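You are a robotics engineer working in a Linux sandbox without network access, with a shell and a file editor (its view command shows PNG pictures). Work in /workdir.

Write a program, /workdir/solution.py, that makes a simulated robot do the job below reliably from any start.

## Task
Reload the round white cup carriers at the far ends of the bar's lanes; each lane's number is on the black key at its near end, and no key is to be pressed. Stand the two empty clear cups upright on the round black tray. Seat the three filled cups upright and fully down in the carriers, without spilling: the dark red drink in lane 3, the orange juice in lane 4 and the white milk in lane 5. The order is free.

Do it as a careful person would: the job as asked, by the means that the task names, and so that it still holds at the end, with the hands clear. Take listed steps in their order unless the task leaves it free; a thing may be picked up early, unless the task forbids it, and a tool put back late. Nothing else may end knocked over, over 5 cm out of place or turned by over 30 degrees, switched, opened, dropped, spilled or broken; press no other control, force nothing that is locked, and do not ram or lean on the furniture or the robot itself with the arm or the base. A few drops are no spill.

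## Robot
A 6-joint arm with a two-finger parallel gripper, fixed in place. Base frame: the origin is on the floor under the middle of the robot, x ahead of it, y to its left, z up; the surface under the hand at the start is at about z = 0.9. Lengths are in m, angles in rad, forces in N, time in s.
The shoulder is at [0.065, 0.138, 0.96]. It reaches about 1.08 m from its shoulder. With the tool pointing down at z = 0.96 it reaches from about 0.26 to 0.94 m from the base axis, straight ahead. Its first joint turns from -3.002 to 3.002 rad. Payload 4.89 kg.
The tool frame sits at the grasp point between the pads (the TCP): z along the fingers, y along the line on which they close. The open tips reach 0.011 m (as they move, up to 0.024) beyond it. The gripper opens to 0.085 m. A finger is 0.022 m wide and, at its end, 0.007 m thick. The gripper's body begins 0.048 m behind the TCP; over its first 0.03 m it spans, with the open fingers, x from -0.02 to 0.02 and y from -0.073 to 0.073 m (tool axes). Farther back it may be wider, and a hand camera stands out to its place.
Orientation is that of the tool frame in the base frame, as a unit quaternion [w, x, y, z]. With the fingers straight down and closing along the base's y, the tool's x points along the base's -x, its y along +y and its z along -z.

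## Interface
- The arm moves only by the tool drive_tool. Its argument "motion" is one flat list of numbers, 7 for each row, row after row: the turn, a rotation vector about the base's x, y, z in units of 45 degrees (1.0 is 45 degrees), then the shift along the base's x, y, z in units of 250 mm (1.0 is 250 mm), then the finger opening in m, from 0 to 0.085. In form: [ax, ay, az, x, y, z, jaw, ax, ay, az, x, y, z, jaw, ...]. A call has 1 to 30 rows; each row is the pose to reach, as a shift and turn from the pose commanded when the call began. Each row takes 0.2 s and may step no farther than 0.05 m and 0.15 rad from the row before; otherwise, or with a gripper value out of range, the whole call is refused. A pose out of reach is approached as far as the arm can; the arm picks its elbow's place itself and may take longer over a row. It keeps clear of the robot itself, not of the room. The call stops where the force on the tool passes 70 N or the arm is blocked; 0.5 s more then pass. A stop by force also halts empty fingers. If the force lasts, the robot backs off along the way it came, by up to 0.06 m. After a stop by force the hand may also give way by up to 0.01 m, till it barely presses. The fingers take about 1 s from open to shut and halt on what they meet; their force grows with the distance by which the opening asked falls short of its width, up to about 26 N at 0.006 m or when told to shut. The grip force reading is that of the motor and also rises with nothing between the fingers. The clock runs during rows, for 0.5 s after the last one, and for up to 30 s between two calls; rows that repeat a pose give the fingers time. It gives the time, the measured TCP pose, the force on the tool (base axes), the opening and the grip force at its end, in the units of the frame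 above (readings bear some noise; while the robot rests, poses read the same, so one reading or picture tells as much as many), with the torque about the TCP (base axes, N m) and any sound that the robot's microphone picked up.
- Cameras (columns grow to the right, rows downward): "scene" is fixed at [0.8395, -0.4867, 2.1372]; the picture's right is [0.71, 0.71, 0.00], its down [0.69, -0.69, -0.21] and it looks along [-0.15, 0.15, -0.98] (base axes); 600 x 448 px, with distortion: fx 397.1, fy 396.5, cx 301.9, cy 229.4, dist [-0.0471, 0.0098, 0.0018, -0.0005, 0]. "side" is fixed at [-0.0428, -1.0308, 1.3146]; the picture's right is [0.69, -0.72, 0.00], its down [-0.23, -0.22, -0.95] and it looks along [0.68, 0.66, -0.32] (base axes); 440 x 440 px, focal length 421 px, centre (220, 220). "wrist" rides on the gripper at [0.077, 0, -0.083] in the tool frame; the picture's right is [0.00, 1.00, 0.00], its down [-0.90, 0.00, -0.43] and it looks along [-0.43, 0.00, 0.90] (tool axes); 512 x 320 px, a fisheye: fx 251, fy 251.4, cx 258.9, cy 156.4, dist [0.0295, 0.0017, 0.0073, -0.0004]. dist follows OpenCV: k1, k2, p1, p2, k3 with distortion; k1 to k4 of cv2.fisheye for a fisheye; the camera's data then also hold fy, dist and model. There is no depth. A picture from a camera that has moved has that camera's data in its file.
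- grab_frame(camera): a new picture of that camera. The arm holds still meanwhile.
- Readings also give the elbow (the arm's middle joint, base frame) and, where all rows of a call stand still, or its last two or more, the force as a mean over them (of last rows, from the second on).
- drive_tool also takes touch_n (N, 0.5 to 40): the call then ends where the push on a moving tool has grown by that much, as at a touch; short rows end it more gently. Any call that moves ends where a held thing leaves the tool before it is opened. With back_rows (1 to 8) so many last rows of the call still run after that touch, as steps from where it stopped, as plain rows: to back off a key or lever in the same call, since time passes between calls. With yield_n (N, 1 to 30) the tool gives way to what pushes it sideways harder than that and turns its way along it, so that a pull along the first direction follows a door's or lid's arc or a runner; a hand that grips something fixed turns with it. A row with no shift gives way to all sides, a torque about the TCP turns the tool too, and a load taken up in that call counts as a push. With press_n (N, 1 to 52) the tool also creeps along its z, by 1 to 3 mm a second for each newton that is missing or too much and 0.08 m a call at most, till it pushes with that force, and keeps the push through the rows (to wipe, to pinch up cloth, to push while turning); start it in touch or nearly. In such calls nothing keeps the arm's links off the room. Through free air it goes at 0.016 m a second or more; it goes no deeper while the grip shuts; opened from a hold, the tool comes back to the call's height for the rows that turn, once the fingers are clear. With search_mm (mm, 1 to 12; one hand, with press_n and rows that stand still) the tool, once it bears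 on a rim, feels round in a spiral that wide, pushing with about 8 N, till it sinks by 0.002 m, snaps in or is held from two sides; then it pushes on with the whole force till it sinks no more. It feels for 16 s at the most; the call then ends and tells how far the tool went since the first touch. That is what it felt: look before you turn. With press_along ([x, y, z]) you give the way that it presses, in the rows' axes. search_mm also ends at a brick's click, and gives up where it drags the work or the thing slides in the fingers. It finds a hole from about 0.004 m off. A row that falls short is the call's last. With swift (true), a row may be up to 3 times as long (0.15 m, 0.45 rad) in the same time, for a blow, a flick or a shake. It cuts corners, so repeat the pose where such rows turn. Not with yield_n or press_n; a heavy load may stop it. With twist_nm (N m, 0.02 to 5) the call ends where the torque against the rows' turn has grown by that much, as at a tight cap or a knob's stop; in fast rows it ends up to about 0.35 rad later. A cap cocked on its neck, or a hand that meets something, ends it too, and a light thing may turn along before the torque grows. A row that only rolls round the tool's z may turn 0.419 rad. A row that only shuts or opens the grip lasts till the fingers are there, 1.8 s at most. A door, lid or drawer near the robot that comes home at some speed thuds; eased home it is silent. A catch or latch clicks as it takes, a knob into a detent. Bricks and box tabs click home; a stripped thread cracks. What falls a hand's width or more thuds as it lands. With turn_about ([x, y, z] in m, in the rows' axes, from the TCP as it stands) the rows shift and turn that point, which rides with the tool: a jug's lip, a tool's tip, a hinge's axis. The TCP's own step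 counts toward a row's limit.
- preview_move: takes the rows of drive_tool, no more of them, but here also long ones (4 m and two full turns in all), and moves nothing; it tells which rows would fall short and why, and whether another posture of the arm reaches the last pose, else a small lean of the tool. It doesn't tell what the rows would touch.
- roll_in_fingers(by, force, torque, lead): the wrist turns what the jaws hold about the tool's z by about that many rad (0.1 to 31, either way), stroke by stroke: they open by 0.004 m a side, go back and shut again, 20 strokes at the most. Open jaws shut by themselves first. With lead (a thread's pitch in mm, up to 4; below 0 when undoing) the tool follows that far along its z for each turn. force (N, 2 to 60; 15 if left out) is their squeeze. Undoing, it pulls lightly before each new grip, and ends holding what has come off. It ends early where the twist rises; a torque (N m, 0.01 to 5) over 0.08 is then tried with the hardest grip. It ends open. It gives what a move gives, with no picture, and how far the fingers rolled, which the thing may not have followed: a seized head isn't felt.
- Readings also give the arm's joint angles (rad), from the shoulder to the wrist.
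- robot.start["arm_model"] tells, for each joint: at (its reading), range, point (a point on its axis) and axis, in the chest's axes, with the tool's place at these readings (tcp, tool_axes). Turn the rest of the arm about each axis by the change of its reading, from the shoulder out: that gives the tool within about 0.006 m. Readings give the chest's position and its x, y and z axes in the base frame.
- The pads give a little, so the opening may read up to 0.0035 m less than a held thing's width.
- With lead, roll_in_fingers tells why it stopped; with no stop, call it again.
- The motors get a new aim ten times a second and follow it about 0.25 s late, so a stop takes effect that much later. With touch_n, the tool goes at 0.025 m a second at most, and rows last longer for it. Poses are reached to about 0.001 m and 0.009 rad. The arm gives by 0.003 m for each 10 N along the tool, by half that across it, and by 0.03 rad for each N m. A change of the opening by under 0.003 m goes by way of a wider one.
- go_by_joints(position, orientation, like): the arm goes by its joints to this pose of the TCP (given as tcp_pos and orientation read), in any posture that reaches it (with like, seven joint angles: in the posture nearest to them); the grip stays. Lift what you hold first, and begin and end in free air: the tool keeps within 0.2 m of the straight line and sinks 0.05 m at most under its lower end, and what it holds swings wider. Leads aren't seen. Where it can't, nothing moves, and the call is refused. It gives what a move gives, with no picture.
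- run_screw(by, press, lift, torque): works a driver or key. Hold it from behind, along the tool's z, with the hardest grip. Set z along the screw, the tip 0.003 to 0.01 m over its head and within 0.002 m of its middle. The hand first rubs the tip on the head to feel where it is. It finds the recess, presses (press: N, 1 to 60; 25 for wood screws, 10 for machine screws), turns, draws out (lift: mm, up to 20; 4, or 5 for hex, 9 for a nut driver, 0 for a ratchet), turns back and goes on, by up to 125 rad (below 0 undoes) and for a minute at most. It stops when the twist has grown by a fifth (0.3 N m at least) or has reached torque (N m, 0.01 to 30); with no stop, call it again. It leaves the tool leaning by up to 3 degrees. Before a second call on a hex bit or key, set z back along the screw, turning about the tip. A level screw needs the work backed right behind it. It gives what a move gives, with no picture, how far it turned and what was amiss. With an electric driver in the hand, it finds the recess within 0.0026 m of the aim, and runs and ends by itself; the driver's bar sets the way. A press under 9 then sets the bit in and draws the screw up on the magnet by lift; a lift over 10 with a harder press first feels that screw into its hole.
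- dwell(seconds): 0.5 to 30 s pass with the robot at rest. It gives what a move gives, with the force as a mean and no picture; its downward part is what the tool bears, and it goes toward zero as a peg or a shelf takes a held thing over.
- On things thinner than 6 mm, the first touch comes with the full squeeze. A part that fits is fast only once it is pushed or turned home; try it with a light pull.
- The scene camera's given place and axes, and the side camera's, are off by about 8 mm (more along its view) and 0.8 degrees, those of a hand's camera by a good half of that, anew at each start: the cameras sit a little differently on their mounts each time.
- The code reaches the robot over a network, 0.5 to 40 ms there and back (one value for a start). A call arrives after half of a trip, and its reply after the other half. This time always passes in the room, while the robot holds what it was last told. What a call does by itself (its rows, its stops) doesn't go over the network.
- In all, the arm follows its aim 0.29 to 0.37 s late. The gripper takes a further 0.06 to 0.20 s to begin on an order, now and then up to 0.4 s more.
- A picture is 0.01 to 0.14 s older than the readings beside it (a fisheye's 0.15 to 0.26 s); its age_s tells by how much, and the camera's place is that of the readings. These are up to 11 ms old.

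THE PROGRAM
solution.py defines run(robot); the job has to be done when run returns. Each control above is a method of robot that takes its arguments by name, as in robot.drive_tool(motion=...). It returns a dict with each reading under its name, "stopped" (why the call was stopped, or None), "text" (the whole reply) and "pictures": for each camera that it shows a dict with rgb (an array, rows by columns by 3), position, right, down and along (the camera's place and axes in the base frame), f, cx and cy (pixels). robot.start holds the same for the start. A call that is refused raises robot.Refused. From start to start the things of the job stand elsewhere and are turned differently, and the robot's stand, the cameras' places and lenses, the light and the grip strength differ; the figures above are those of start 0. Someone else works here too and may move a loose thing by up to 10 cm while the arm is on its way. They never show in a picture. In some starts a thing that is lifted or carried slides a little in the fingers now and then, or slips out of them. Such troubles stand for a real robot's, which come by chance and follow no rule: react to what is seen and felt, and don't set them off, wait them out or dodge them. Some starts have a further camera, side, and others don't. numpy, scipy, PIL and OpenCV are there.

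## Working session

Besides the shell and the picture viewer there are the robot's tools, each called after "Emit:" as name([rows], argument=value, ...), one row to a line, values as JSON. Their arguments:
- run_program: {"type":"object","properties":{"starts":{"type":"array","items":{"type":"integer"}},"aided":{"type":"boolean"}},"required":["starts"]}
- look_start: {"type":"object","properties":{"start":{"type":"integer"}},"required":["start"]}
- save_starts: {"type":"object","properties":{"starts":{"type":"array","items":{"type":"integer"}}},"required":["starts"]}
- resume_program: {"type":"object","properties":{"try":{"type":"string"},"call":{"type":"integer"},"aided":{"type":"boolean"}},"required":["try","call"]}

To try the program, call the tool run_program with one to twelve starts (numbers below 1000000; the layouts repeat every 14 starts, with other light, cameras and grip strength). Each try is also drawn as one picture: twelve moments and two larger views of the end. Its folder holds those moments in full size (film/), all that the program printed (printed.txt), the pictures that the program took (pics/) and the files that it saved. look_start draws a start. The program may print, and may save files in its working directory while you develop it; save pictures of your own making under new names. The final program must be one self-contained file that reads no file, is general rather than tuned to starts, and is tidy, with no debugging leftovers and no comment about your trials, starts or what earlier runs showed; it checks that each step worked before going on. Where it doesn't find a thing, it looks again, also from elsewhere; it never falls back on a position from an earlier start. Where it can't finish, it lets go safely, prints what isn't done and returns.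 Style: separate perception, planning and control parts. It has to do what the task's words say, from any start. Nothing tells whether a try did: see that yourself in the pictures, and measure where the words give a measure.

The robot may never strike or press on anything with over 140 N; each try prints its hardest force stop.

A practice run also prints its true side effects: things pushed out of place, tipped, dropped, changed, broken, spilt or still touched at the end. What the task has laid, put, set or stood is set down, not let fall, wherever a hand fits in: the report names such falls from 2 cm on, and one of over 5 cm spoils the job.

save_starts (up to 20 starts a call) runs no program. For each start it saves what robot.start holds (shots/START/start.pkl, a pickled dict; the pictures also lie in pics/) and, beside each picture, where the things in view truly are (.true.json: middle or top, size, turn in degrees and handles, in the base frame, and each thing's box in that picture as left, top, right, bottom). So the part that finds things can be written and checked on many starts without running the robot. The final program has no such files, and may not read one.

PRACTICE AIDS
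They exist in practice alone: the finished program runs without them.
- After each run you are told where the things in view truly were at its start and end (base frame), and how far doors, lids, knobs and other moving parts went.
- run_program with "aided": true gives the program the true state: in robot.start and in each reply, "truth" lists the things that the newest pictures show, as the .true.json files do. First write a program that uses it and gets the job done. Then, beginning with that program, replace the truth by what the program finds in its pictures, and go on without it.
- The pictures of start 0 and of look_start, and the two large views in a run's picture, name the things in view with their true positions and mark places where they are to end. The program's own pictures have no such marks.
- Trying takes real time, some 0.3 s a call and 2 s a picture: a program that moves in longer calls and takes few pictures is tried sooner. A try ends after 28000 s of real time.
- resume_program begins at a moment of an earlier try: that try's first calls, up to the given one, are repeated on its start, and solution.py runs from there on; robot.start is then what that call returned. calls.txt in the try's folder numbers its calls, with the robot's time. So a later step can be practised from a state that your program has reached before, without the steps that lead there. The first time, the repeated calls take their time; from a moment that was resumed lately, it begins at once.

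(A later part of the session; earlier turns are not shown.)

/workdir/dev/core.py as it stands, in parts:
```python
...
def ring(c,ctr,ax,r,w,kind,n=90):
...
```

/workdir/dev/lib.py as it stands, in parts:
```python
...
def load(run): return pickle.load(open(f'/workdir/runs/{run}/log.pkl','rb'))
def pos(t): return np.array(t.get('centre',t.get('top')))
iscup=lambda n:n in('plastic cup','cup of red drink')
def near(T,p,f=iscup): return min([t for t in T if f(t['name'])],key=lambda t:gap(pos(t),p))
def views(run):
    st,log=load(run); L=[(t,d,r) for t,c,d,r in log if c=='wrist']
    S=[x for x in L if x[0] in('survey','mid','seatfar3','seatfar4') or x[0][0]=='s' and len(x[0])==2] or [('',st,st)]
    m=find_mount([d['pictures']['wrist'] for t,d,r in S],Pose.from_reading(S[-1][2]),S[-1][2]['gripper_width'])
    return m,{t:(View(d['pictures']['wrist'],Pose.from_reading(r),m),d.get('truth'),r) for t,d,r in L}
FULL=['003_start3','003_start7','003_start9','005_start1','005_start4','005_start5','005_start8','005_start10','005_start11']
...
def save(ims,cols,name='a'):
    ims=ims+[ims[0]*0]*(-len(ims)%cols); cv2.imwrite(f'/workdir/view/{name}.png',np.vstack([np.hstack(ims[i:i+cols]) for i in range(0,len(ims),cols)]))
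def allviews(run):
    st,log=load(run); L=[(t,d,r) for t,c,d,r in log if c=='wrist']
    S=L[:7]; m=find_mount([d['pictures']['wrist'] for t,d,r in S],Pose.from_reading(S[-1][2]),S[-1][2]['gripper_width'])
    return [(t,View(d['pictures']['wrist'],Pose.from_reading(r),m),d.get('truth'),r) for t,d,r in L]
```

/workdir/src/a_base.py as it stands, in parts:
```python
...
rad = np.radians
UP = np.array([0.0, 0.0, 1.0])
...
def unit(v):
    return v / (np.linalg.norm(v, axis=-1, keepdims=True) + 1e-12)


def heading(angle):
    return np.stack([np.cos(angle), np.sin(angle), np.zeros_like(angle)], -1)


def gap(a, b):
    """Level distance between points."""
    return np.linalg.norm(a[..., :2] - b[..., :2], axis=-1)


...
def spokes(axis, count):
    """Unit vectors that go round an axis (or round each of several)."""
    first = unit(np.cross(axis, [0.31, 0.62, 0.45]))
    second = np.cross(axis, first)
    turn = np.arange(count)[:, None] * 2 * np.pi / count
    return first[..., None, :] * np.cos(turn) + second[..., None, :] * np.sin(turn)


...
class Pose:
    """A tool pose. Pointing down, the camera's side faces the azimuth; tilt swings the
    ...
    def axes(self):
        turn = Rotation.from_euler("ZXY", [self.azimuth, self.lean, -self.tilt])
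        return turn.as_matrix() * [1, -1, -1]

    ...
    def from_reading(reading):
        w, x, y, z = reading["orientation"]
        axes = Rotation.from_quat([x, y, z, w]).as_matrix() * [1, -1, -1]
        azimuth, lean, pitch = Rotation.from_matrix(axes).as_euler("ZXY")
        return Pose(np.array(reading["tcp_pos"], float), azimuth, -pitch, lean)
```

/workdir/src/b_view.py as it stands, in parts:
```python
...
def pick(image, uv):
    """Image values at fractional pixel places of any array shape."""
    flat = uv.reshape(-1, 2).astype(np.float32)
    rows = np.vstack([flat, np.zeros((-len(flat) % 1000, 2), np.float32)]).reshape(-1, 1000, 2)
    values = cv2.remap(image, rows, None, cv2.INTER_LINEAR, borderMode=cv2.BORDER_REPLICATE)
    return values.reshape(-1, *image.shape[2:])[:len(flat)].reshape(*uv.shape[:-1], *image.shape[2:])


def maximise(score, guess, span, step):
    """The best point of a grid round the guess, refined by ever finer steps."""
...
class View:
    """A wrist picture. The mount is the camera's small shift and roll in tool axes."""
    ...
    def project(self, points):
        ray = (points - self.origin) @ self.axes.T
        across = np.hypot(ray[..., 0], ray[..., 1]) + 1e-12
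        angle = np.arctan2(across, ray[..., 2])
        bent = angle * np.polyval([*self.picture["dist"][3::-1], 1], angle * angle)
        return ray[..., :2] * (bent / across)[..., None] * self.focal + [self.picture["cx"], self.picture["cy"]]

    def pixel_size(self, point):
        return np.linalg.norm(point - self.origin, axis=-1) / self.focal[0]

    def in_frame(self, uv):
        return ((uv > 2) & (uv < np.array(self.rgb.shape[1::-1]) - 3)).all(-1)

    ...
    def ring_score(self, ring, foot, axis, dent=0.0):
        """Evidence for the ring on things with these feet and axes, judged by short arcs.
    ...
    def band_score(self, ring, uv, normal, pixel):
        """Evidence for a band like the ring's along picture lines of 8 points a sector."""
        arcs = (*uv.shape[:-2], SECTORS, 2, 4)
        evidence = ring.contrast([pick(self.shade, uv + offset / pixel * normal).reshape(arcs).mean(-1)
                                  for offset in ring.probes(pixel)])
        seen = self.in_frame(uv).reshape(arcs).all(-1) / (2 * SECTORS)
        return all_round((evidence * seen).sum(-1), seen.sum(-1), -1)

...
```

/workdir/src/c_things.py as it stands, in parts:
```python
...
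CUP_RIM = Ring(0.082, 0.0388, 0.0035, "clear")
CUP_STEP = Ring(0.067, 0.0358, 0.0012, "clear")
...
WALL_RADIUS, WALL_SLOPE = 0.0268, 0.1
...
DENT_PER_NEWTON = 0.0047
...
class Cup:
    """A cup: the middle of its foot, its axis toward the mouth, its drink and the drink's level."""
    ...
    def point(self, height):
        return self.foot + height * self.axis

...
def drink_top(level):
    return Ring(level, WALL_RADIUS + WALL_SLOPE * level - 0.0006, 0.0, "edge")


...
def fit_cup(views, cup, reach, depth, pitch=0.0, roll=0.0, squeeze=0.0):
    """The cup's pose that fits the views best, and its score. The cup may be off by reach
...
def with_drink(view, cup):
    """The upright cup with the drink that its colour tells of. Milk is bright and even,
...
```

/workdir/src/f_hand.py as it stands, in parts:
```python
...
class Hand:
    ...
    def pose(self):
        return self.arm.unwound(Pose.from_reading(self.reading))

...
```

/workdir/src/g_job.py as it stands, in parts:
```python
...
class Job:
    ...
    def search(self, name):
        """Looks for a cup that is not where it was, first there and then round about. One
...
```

View /workdir/view/a.png

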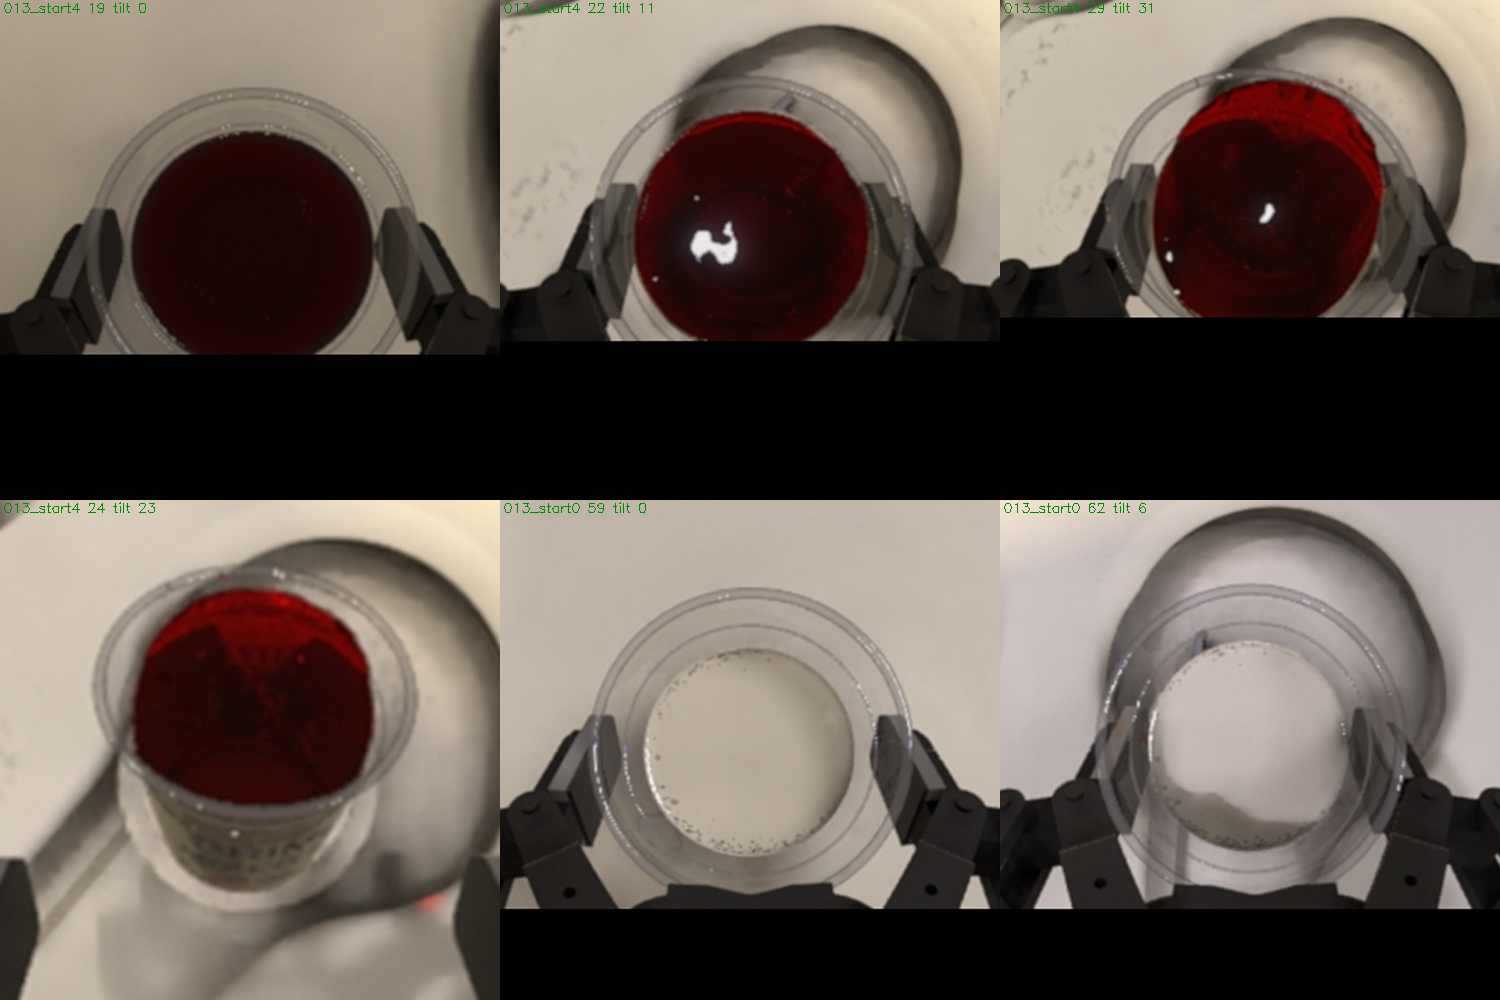

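```bash
cd /workdir/dev; cat > mkset.py <<'E'
# in-hand and pre-grip views of filled cups with truth
from lib import *
import pickle,re
out=[]
for run in ['013_start0','013_start4','013_start8','012_start0','012_start8','011_start0','011_start8']:
    try: V=allviews(run)
    except Exception as e: print(run,e); continue
    pre=None
    for i,(t,v,T,r) in enumerate(V):
        if not T: continue
        if 'close_in' in t: pre=(v,near(T,v.pose.p))
        if 'cup_in_hand' in t and pre:
            c0=pre[1]; cup=with_drink(pre[0],Cup(pos(c0)-0.041*UP))
            c=near(T,v.pose.p)
            if cup.drink and c0['tilt']==0:
                out.append((run,i,v.picture,v.pose,np.r_[(v.origin-v.picture['position'])@v.pose.axes,0],cup.drink,cup.level,c,r['grip_force']))
                print(run,i,cup.drink,round(cup.level,4),c['tilt'],r['grip_force'],((pos(c)-v.pose.p)@np.array([heading(v.pose.azimuth),heading(v.pose.azimuth+np.pi/2),UP]).T*1e3).round(1))
E
python3 mkset.py 2>&1 | tail -80; python3 - <<'E'
import pickle
for run in ['003_start3','005_start4','014_start4']:
    st,log=pickle.load(open(f'/workdir/runs/{run}/log.pkl','rb')); print(run,[t for t,c,d,r in log])
E
```

```text
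013_start0 20 red drink 0.067 3 11.4 [  2.9   0.1 -16.9]
013_start0 21 red drink 0.067 3 12.0 [  2.6   0.5 -16.6]
013_start0 22 red drink 0.067 3 12.0 [  3.3   0.3 -17. ]
013_start0 40 orange juice 0.0575 0 6.8 [  2.9  -0.7 -15.8]
013_start0 41 orange juice 0.0575 1 6.8 [  3.2   0.  -15.5]
013_start0 42 orange juice 0.0575 2 7.5 [  2.6  -0.8 -16.4]
013_start0 60 milk 0.058 1 5.8 [  4.5   0.2 -16. ]
013_start0 61 milk 0.058 5 5.8 [  3.4   0.4 -16.2]
013_start0 62 milk 0.058 6 6.5 [  3.7   0.3 -17. ]
013_start4 20 red drink 0.0685 9 7.0 [ -1.6  -0.9 -19.2]
013_start4 21 red drink 0.0685 10 6.6 [ -1.7  -0.5 -19.2]
013_start4 22 red drink 0.0685 11 7.0 [ -2.9  -0.9 -18.5]
013_start4 70 milk 0.059 0 11.7 [  4.5   0.4 -18.7]
013_start4 71 milk 0.059 1 11.8 [  3.6   0.7 -18.6]
013_start4 72 milk 0.059 3 11.2 [  4.5   1.5 -17.6]
013_start4 90 orange juice 0.058 2 9.9 [  4.   -0.1 -18.5]
013_start4 91 orange juice 0.058 2 10.7 [  4.3  -0.5 -17.9]
013_start4 92 orange juice 0.058 2 9.5 [  4.5   1.1 -17.3]
013_start8 20 red drink 0.068 9 9.6 [  3.1   0.3 -20.9]
013_start8 21 red drink 0.068 9 9.5 [  3.1  -0.3 -20.5]
013_start8 22 red drink 0.068 9 9.3 [  3.2   0.7 -21.3]
013_start8 48 orange juice 0.0585 3 8.2 [  5.7  -0.4 -18.2]
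013_start8 49 orange juice 0.0585 3 7.9 [  5.9   0.  -18.5]
013_start8 50 orange juice 0.0585 1 8.0 [  6.8   0.1 -17.9]
013_start8 68 milk 0.059 0 9.0 [  2.5   0.2 -18.2]
013_start8 69 milk 0.059 1 9.6 [  2.4   0.6 -17.4]
013_start8 70 milk 0.059 1 9.6 [  2.5  -0.4 -17.3]
012_start0 37 orange juice 0.0565 2 4.9 [  3.7  -0.2 -14.6]
012_start0 38 orange juice 0.0565 6 10.5 [  4.5   0.1 -17. ]
012_start0 39 orange juice 0.0565 2 11.0 [  5.6   0.2 -16.4]
012_start8 96 orange juice 0.0585 3 8.5 [  5.3   0.2 -18.6]
012_start8 97 orange juice 0.0585 2 8.5 [  5.    0.7 -18.2]
012_start8 98 orange juice 0.0585 1 8.5 [  5.5  -0.1 -17.6]
003_start3 ['survey', 'survey', 'keyfar3', 'key3', 'keyfar4', 'key4', 'keyfar5', 'key5', 'mid', 'far_e5', 'hover_e5', 'close_e5', 'in_e5', 'lift_e5', 'tray', 'over_e5', 'tray', 'down_e5', 'after_e5', 'far_e4', 'hover_e4', 'close_e4', 'in_e4', 'lift_e4', 'tray', 'over_e4', 'tray', 'down_e4', 'after_e4', 'seatfar5', 'seat5', 'seatfar4', 'seat4', 'seatfar3', 'seat3', 'all', 'far_f3', 'hover_f3', 'close_f3', 'in_f3', 'lift_f3', 'over_f3', 'down_f3', 'after_f3', 'far_f5', 'hover_f5', 'close_f5', 'in_f5', 'lift_f5', 'over_f5', 'down_f5', 'after_f5', 'far_f4', 'hover_f4', 'close_f4', 'in_f4', 'lift_f4', 'over_f4', 'down_f4', 'after_f4', 'end']
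005_start4 ['survey', 'survey', 'keyfar3', 'key3', 'keyfar4', 'key4', 'keyfar5', 'key5', 'mid', 'far_e5', 'hover_e5', 'close_e5', 'in_e5', 'lift_e5', 'tray', 'over_e5', 'far_e4', 'hover_e4', 'close_e4', 'in_e4', 'lift_e4', 'tray', 'over_e4', 'tray', 'down_e4', 'after_e4', 'seatfar5', 'seat5', 'seatfar4', 'seat4', 'seatfar3', 'seat3', 'all', 'far_f3', 'hover_f3', 'close_f3', 'in_f3', 'lift_f3', 'over_f3', 'down_f3', 'after_f3', 'far_f5', 'hover_f5', 'close_f5', 'in_f5', 'lift_f5', 'over_f5', 'down_f5', 'after_f5', 'far_f4', 'hover_f4', 'close_f4', 'in_f4', 'lift_f4', 'over_f4', 'down_f4', 'after_f4', 'end']
014_start4 ['s0', '0_h72_b0_near', '0_h72_b0_in', '0_h72_b0_grip', '0_h72_b0_leg0', '0_h72_b0_leg1', '0_h72_b0_leg2', '0_h72_b0_back', '0_h72_b0_down', '0_h72_b0_after', '1_h68_b-3_near', '1_h68_b-3_in', '1_h68_b-3_grip', '1_h68_b-3_after', '2_h72_b0_near', '2_h72_b0_in', '2_h72_b0_grip', '2_h72_b0_leg0', '2_h72_b0_leg1', '2_h72_b0_leg2', '2_h72_b0_back', '2_h72_b0_down', '2_h72_b0_after', '3_h76_b2_near', '3_h76_b2_in', '3_h76_b2_grip', '3_h76_b2_leg0', '3_h76_b2_after']
```

```bash
cd /workdir/dev; cat > mkset.py <<'E'
from lib import *
import pickle,re
out=[]
def add(run,V,ispre,ishand):
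    pre=None
    for i,(t,v,T,r) in enumerate(V):
        if not T or not any(iscup(x['name']) for x in T): continue
        if ispre(t):
            c0=near(T,v.pose.p); cup=with_drink(v,Cup(pos(c0)-0.041*UP))
            pre=(v,c0,cup)
        elif ishand(t) and pre and pre[1]['tilt']==0 and r['grip_force']>2:
            c=near(T,v.pose.p)
            if gap(pos(c),v.pose.p)>0.03 or abs(pos(c)[2]-v.pose.p[2])>0.05: continue
            pk=lambda v:(v.picture,(v.pose.p,v.pose.azimuth,v.pose.tilt,v.pose.lean),v.mount)
            out.append(dict(run=run,i=i,tag=t,view=pk(v),pre=pk(pre[0]),c0=pre[1],drink=pre[2].drink,c=c,force=r['grip_force'],width=r['gripper_width']))
_i=View.__init__
def init(s,p,q,m): _i(s,p,q,m); s.mount=m
View.__init__=init
for run in ['013_start0','013_start4','013_start8','012_start0','012_start8','011_start0','011_start8']:
    add(run,allviews(run),lambda t:'close_in' in t,lambda t:'cup_in_hand' in t)
for run in FULL+['014_start%d'%k for k in (0,3,4,8,9,11)]:
    m,_=views(run); st,log=load(run)
    V=[(t,View(d['pictures']['wrist'],Pose.from_reading(r),m),d.get('truth'),r) for t,c,d,r in log if c=='wrist']
    add(run,V,lambda t:t.startswith('in_') or t.endswith('_in'),lambda t:re.match('lift_|over_|down_',t) or re.search('_(grip|leg.|back|down)$',t))
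pickle.dump(out,open('hand.pkl','wb'))
from collections import Counter
print(len(out)); 
for d in ('red drink','orange juice','milk',None): print(d,sorted(Counter(o['c']['tilt'] for o in out if o['drink']==d and not o['run'].startswith('014')).items()), '| 014',sorted(Counter(o['c']['tilt'] for o in out if o['drink']==d and o['run'].startswith('014')).items()))
E
python3 mkset.py 2>&1 | tail; ls -la hand.pkl
```

```text
306
red drink [(0, 15), (1, 6), (3, 5), (6, 2), (9, 5), (10, 2), (11, 1)] | 014 [(0, 14), (1, 5), (2, 1), (3, 2), (4, 2), (5, 1), (7, 4), (10, 2)]
orange juice [(0, 15), (1, 7), (2, 9), (3, 6), (4, 2), (5, 1), (6, 2)] | 014 [(0, 13), (1, 5), (2, 3), (3, 4), (5, 4), (7, 2)]
milk [(0, 24), (1, 5), (3, 1), (5, 1), (6, 2), (7, 1), (8, 1), (9, 1)] | 014 [(0, 10), (1, 6), (3, 1), (4, 1), (7, 1), (8, 1), (9, 5)]
None [(0, 31), (1, 26), (2, 7), (3, 2), (4, 2), (5, 1), (6, 1), (8, 1), (9, 1), (11, 1)] | 014 [(0, 15), (1, 8), (2, 5), (3, 3), (4, 1)]
-rw-r--r-- 1 agent agent 193007543 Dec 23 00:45 hand.pkl
```

```bash
cd /workdir/dev; cat >> lib.py <<'E'
def handset():
    H=pickle.load(open('/workdir/dev/hand.pkl','rb'))
    return H
def mk(x): return View(x[0],Pose(*x[1]),x[2])
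def polar(v,cup,r0=.024,r1=.046,n=360,m=110,h=.082):
    a=np.linspace(-np.pi,np.pi,n); f=unit(np.cross(v.pose.axes[:,1],cup.axis)); f*=np.sign(f@heading(v.pose.azimuth)); g=np.cross(cup.axis,f)
    w=np.cos(a)[:,None]*f+np.sin(a)[:,None]*g; R=np.linspace(r1,r0,m)
    uv=v.project(cup.point(h)+R[:,None,None]*w); im=pick(v.rgb,uv)*v.in_frame(uv)[...,None]
    return im[:,:,::-1].clip(0,255).astype(np.uint8)
E
cat > t24.py <<'E'
from lib import *
H=handset(); ims=[]
sel=[o for o in H if o['drink'] and o['c']['tilt']>=7 and not o['run'].startswith('014')]
print([(o['run'],o['tag'],o['drink'],o['c']['tilt']) for o in sel])
for o in sel[::2]:
    row=[]
    for key,c in (('pre',o['c0']),('view',o['c'])):
        v=mk(o[key]); cup=Cup(pos(c)-.041*UP,drink=o['drink'],level=.068 if 'red' in o['drink'] else .058)
        cup,s=fit_cup([v],cup,.008,.008,0,0,o['force'] if key=='view' else 0)
        im=cv2.resize(polar(v,cup),None,fx=2,fy=1.6); cv2.putText(im,f"{o['run']} {o['tag']} {c['tilt']}",(3,12),0,.45,(0,200,0),1); row.append(im)
    ims+=row
save(ims,2)
E
python3 t24.py
```

```text
[('013_start4', 'set_down/cup_in_hand', 'red drink', 9), ('013_start4', 'set_down/cup_in_hand', 'red drink', 10), ('013_start4', 'set_down/cup_in_hand', 'red drink', 11), ('013_start8', 'set_down/cup_in_hand', 'red drink', 9), ('013_start8', 'set_down/cup_in_hand', 'red drink', 9), ('013_start8', 'set_down/cup_in_hand', 'red drink', 9), ('005_start4', 'over_f5', 'milk', 8), ('005_start4', 'down_f5', 'milk', 9), ('005_start8', 'over_f3', 'red drink', 9), ('005_start8', 'down_f3', 'red drink', 10), ('005_start8', 'over_f5', 'milk', 7)]
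```

View /workdir/view/a.png

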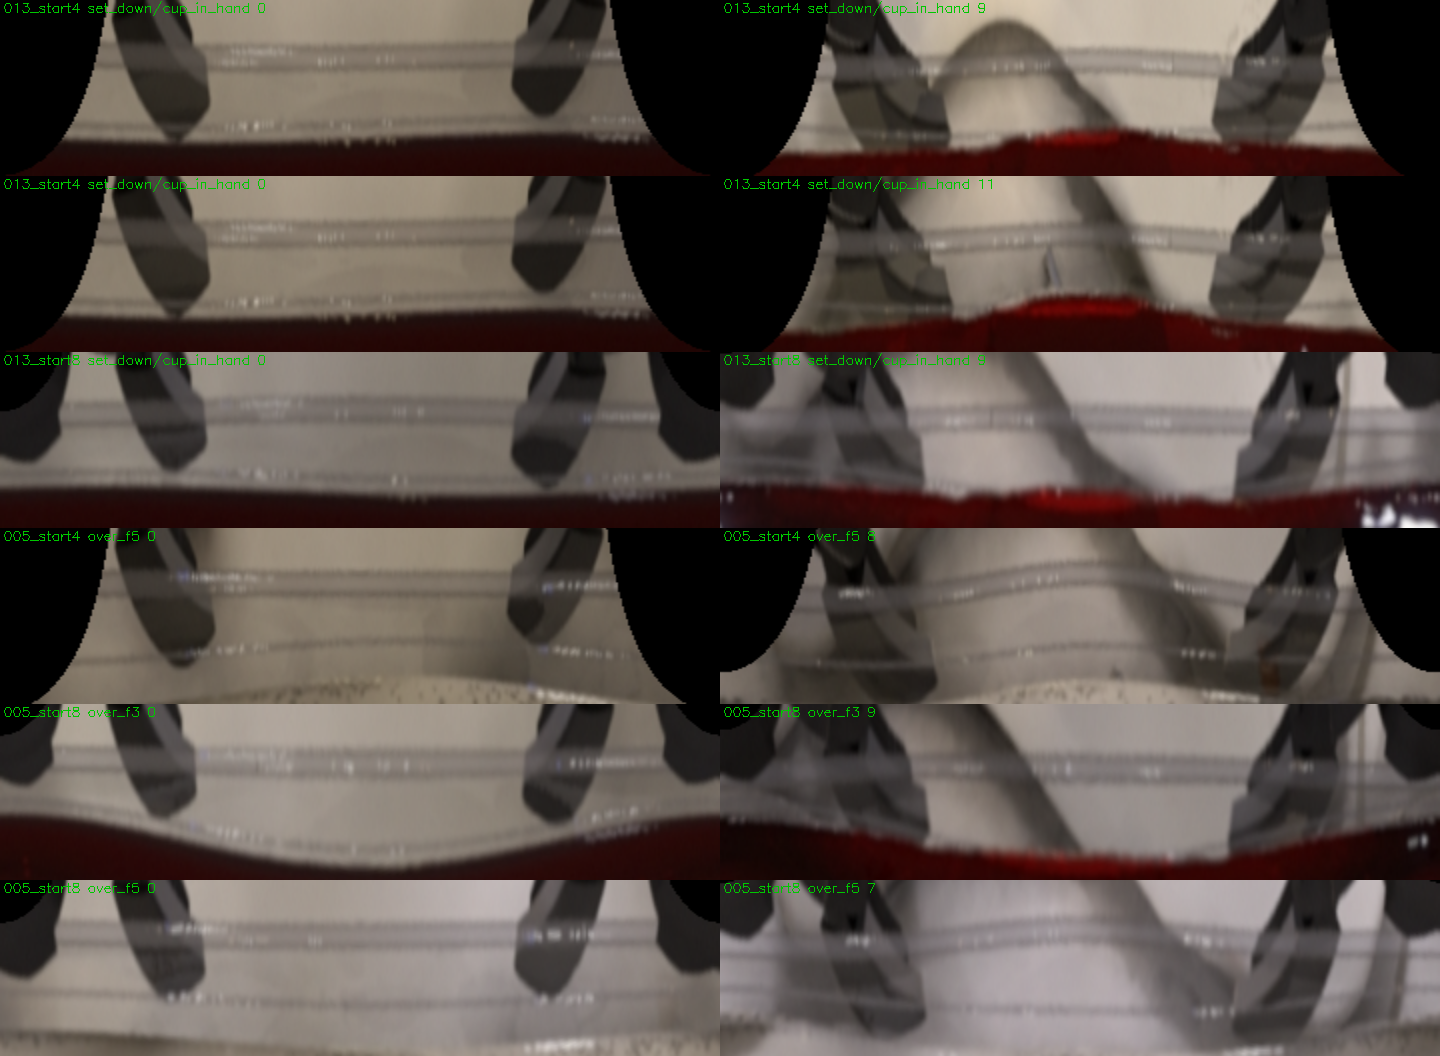

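```bash
cd /workdir/dev; cat > t25.py <<'E'
from lib import *
import sys
H=handset()
def ringpts(v,ring,foot,axis,dent,level=False,n=96,bulge=0):
    ways=spokes(axis,n); cl=v.pose.axes[:,1]
    c=(ways@cl)[...,None]
    ways=ways*(1+bulge*dent)-dent*(1+bulge)*c*cl
    h=np.full(ways.shape[:-1],ring.height); r=np.full(ways.shape[:-1],ring.radius)
    if level:
        rise=-ring.radius*ways[...,2]/(axis[...,None,2]+WALL_SLOPE*ways[...,2]); h=h+rise; r=r+WALL_SLOPE*rise
    return foot[...,None,:]+h[...,None]*axis[...,None,:]+r[...,None]*ways
def rs(v,ring,foot,axis,dent,level=False,bulge=0):
    P=ringpts(v,ring,foot,axis,dent,level,bulge=bulge); uv=v.project(P)
    normal = unit((np.roll(uv, 1, -2) - np.roll(uv, -1, -2))[..., ::-1] * [1, -1])
    normal *= np.sign(((uv - uv.mean(-2, keepdims=True)) * normal).sum((-1, -2)))[..., None, None]
    return v.band_score(ring,uv,normal,v.pixel_size(P.reshape(-1,3).mean(0)))
if __name__=='__main__':
  sel=[o for o in H if o['drink'] and (o['c']['tilt']>=6 or o['i']%7==0) and not o['run'].startswith('014')]
  for o in sel:
    v=mk(o['view']); v0=mk(o['pre']); c0=with_drink(v0,fit_cup([v0],Cup(pos(o['c0'])-.041*UP,drink='x',level=.068 if 'red' in o['drink'] else .058),.004,.003)[0])
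    f=heading(v.pose.azimuth); cl=v.pose.axes[:,1]; dent=DENT_PER_NEWTON*o['force']; res=[]
    for p in np.arange(-6,16,2):
        ax=np.cos(rad(p))*UP+np.sin(rad(p))*f
        piv=pos(o['c'])+.026*(np.cos(rad(o['c']['tilt']))*UP+np.sin(rad(o['c']['tilt']))*f)
        def parts(x):
            foot=piv+x@np.array([f,cl,UP])-.067*ax; A=ax+0*foot
            return np.array([rs(v,CUP_RIM,foot,A,dent),rs(v,CUP_STEP,foot,A,dent),rs(v,drink_top(c0.level),foot,A,dent,True)])
        x,s=maximise(lambda x:np.array([1,1,1])@parts(x),np.zeros(3),[.004,.003,.004],[.001,.001,.002]); res.append((s,p,x,parts(x[None])[:,0]))
    b=max(res,key=lambda r:r[0])
    print(o['run'],o['drink'][:3],c0.level and round(c0.level,4),'true',o['c']['tilt'],'best',b[1],(b[2]*1e3).round(1),b[3].round(2),np.array([r[0]-b[0] for r in res]).round(2))
E
python3 t25.py
```

```text
013_start0 red 0.0675 true 3 best 0 [-0.2  1.   1. ] [0.41 0.31 0.85] [-0.34 -0.16 -0.1   0.   -0.02 -0.1  -0.18 -0.23 -0.31 -0.39 -0.47]
013_start0 ora 0.058 true 2 best 0 [-0.1 -0.1 -1.2] [0.28 0.61 0.63] [-0.02 -0.05 -0.03  0.   -0.01 -0.04 -0.14 -0.2  -0.26 -0.31 -0.43]
013_start0 mil 0.0585 true 6 best 8 [-0.1  0.  -1.2] [0.29 0.47 0.59] [-0.21 -0.16 -0.14 -0.05 -0.08 -0.12 -0.08  0.   -0.1  -0.29 -0.33]
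013_start4 red 0.0675 true 9 best -2 [-1.2  0.   2.5] [0.54 0.18 0.82] [-0.11 -0.06  0.   -0.12 -0.12 -0.19 -0.22 -0.23 -0.17 -0.23 -0.31]
013_start4 red 0.0675 true 10 best 14 [-0.2  0.5  1.5] [0.41 0.28 0.82] [-0.17 -0.12 -0.1  -0.14 -0.22 -0.17 -0.17 -0.12 -0.1  -0.    0.  ]
013_start4 red 0.0675 true 11 best -2 [-0.9  0.1  1.8] [0.57 0.26 0.75] [-0.05 -0.06  0.   -0.07 -0.14 -0.13 -0.09 -0.08 -0.16 -0.17 -0.11]
013_start4 mil 0.058 true 0 best 0 [-0.5  0.8  1. ] [0.38 0.46 0.54] [-0.22 -0.13 -0.01  0.   -0.02 -0.06 -0.1  -0.16 -0.17 -0.24 -0.22]
013_start4 ora 0.058 true 2 best 4 [-0.2  0.   0.5] [0.47 0.49 0.52] [-0.18 -0.14 -0.07 -0.02 -0.01  0.   -0.06 -0.13 -0.21 -0.24 -0.23]
013_start8 red 0.0665 true 9 best 0 [-0.1 -0.5  1.5] [0.59 0.23 0.83] [-0.09 -0.08 -0.04  0.   -0.   -0.01 -0.08 -0.1  -0.15 -0.17 -0.23]
013_start8 red 0.0665 true 9 best 0 [-0.2 -1.   1. ] [0.47 0.32 0.82] [-0.2  -0.1  -0.01  0.   -0.06 -0.11 -0.09 -0.1  -0.13 -0.18 -0.29]
013_start8 red 0.0665 true 9 best 4 [-0.2  0.5  0.8] [0.46 0.29 0.82] [-0.17 -0.16 -0.09 -0.06 -0.06  0.   -0.02 -0.09 -0.14 -0.29 -0.34]
013_start8 ora 0.058 true 3 best 2 [-0.2 -0.4  1. ] [0.51 0.32 0.65] [-0.19 -0.17 -0.11 -0.04  0.   -0.03 -0.06 -0.21 -0.21 -0.26 -0.39]
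013_start8 mil 0.0585 true 1 best 0 [-0.2 -0.5 -0.2] [0.39 0.51 0.56] [-0.17 -0.08 -0.05  0.   -0.04 -0.07 -0.15 -0.22 -0.39 -0.36 -0.44]
012_start0 ora 0.0575 true 6 best 6 [ 0.1  0.2 -1.2] [0.49 0.43 0.55] [-0.09 -0.1  -0.12 -0.13 -0.11 -0.01  0.   -0.12 -0.2  -0.3  -0.44]
012_start8 ora 0.0585 true 1 best 0 [ 0.1 -0.4 -0.2] [0.37 0.48 0.67] [-0.11 -0.08 -0.    0.   -0.03 -0.   -0.15 -0.33 -0.43 -0.45 -0.54]
003_start3 red 0.067 true 6 best 4 [-1.9 -0.6  2.5] [0.37 0.21 0.78] [-0.26 -0.22 -0.21 -0.15 -0.04  0.   -0.03 -0.01 -0.05 -0.12 -0.16]
003_start3 red 0.067 true 6 best 6 [-1.6  0.1  2.3] [0.4  0.15 0.76] [-0.14 -0.12 -0.15 -0.15 -0.14 -0.05  0.   -0.02 -0.09 -0.12 -0.13]
003_start3 mil 0.058 true 0 best 2 [ 0.8 -0.1 -1. ] [0.55 0.61 0.51] [-0.35 -0.21 -0.12 -0.09  0.   -0.08 -0.21 -0.45 -0.44 -0.55 -0.65]
003_start3 ora 0.058 true 6 best 4 [-0.2 -1.4 -1. ] [0.52 0.24 0.57] [-0.23 -0.19 -0.11 -0.07 -0.    0.   -0.06 -0.22 -0.27 -0.4  -0.39]
003_start7 red 0.0675 true 1 best 6 [-1.1 -0.2  2. ] [0.51 0.32 0.85] [-0.25 -0.22 -0.14 -0.09 -0.07 -0.04  0.   -0.11 -0.3  -0.44 -0.45]
003_start7 ora 0.058 true 0 best -2 [ 0.5  0.  -0.5] [0.68 0.57 0.68] [-0.29 -0.06  0.   -0.01 -0.03 -0.13 -0.23 -0.54 -0.6  -0.51 -0.56]
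003_start9 red 0.068 true 3 best -2 [-2.1 -1.1  2.3] [0.6  0.16 0.71] [-0.09 -0.05  0.   -0.06 -0.1  -0.05 -0.1  -0.08 -0.19 -0.36 -0.34]
003_start9 ora 0.058 true 1 best 2 [-0.6  0.4 -1. ] [0.58 0.46 0.66] [-0.21 -0.24 -0.14 -0.02  0.   -0.05 -0.18 -0.25 -0.37 -0.41 -0.51]
005_start1 red 0.0675 true 0 best -2 [-0.1 -0.9  0.2] [0.4  0.49 0.85] [-0.16 -0.1   0.   -0.04 -0.03 -0.17 -0.29 -0.43 -0.42 -0.48 -0.64]
005_start1 ora 0.0575 true 0 best 2 [-0.1  0.2  0.2] [0.71 0.62 0.73] [-0.44 -0.27 -0.1  -0.07  0.   -0.11 -0.18 -0.22 -0.38 -0.51 -0.58]
005_start4 mil 0.058 true 8 best 8 [-0.2  0.1  0.8] [0.48 0.4  0.62] [-0.32 -0.28 -0.24 -0.25 -0.15 -0.06 -0.05  0.   -0.09 -0.13 -0.26]
005_start4 mil 0.058 true 9 best 10 [ 0.2  0.2 -0.8] [0.59 0.49 0.64] [-0.44 -0.39 -0.29 -0.32 -0.29 -0.25 -0.13 -0.08  0.   -0.08 -0.3 ]
005_start4 ora 0.0585 true 3 best 2 [-0.4  0.5  0.2] [0.4  0.56 0.52] [-0.13 -0.15 -0.09 -0.05  0.   -0.07 -0.13 -0.13 -0.2  -0.21 -0.14]
005_start5 mil 0.058 true 0 best -2 [-0.5 -0.2  1. ] [0.57 0.53 0.47] [-0.25 -0.09  0.   -0.02 -0.05 -0.14 -0.3  -0.44 -0.41 -0.49 -0.64]
005_start5 ora 0.0575 true 0 best -2 [-0.9  0.6  1. ] [0.7  0.65 0.7 ] [-0.35 -0.21  0.   -0.04 -0.12 -0.26 -0.33 -0.4  -0.56 -0.64 -0.84]
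005_start8 red 0.067 true 9 best 4 [ 0.1  0.  -0.8] [0.36 0.24 0.83] [-0.2  -0.13 -0.1  -0.08 -0.05  0.   -0.02 -0.05 -0.07 -0.13 -0.11]
005_start8 red 0.067 true 10 best 10 [-0.4  0.8  0.5] [0.54 0.13 0.84] [-0.17 -0.17 -0.24 -0.11 -0.05 -0.08 -0.05 -0.02  0.   -0.14 -0.28]
005_start8 ora 0.058 true 1 best 2 [-0.1  1.5 -1.2] [0.5 0.6 0.7] [-0.23 -0.16 -0.05 -0.18  0.   -0.03 -0.22 -0.27 -0.44 -0.49 -0.45]
005_start8 mil 0.0585 true 7 best 2 [-0.9  0.5 -2.3] [0.45 0.42 0.44] [-0.12 -0.13 -0.12 -0.05  0.   -0.08 -0.04 -0.09 -0.14 -0.33 -0.33]
005_start8 mil 0.0585 true 6 best 4 [-0.8  0.2 -1.8] [0.45 0.29 0.52] [-0.28 -0.21 -0.19 -0.15 -0.04  0.   -0.09 -0.11 -0.16 -0.23 -0.19]
005_start10 red 0.0675 true 0 best 0 [0.5 0.1 0. ] [0.39 0.37 0.85] [-0.15 -0.09 -0.03  0.   -0.06 -0.07 -0.11 -0.34 -0.33 -0.47 -0.51]
005_start10 mil 0.0585 true 1 best 0 [-0.6 -1.4  0.2] [0.52 0.68 0.56] [-0.18 -0.09 -0.    0.   -0.08 -0.13 -0.21 -0.31 -0.49 -0.54 -0.67]
005_start11 red 0.0675 true 1 best -2 [-1.4  0.   1.5] [0.56 0.38 0.87] [-0.2  -0.13  0.   -0.04 -0.05 -0.12 -0.17 -0.29 -0.54 -0.55 -0.62]
005_start11 ora 0.0575 true 0 best 0 [-0.9  0.9  0. ] [0.63 0.72 0.72] [-0.47 -0.25 -0.08  0.   -0.03 -0.12 -0.06 -0.19 -0.36 -0.53 -0.54]
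```

```bash
cd /workdir/dev; cat > t26.py <<'E'
from lib import *
import matplotlib
E
python3 -c "import matplotlib" ; cat > t26.py <<'E'
from lib import *
H=handset()
def frame(v,axis):
    f=unit(np.cross(v.pose.axes[:,1],axis)); f*=np.sign(f@heading(v.pose.azimuth)); return f,np.cross(axis,f)
def pts(v,ring,foot,axis,dent,level=False,n=144,bulge=0):
    f,g=frame(v,axis); a=(np.arange(n)+.5)*2*np.pi/n-np.pi
    ways=np.cos(a)[:,None]*f*(1+bulge*dent)+np.sin(a)[:,None]*g*(1-dent)
    rise=-ring.radius*ways[:,2]/(axis[2]+WALL_SLOPE*ways[:,2])*level
    return foot+(ring.height+rise)[:,None]*axis+(ring.radius+WALL_SLOPE*rise)[:,None]*ways
def strip(v,P,R=14):
    uv=v.project(P); n=unit((np.roll(uv,1,0)-np.roll(uv,-1,0))[:,::-1]*[1,-1]); n*=np.sign(((uv-uv.mean(0))*n).sum())
    q=uv+np.linspace(R,-R,4*2*R+1)[:,None,None]*n
    im=(pick(v.rgb,q)*v.in_frame(q)[...,None])[:,:,::-1].clip(0,255).astype(np.uint8).copy(); im[4*R,::6]=(0,255,0); return im
if __name__=='__main__':
  sel=[o for o in H if o['drink']=='red drink' and not o['run'].startswith('014')]
  ims=[]
  for o in [o for o in sel if o['c']['tilt']>=9][::1]+[o for o in sel if o['c']['tilt']==0][::7]:
    v=mk(o['view']); f=heading(v.pose.azimuth); p=rad(o['c']['tilt']); ax=np.cos(p)*UP+np.sin(p)*f; dent=DENT_PER_NEWTON*o['force']
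    foot=pos(o['c'])-.041*ax
    x,s=maximise(lambda x:v.ring_score(CUP_RIM,foot+x,ax+0*x,dent),np.zeros(3),[.003,.003,.002],[.001]*3); foot=foot+x
    row=[cv2.resize(strip(v,pts(v,r,foot,ax,dent,l,n=480)),(480,100)) for r,l in ((CUP_RIM,0),(CUP_STEP,0),(drink_top(.0675),1))]
    cv2.putText(row[0],f"{o['run']} {o['c']['tilt']} F{o['force']} {(x*1e3).round(1)}",(3,12),0,.45,(0,200,0),1); ims+=row
  save(ims,3)
E
python3 t26.py
```

```text
Traceback (most recent call last):
  File "<string>", line 1, in <module>
    import matplotlib
ModuleNotFoundError: No module named 'matplotlib'
```

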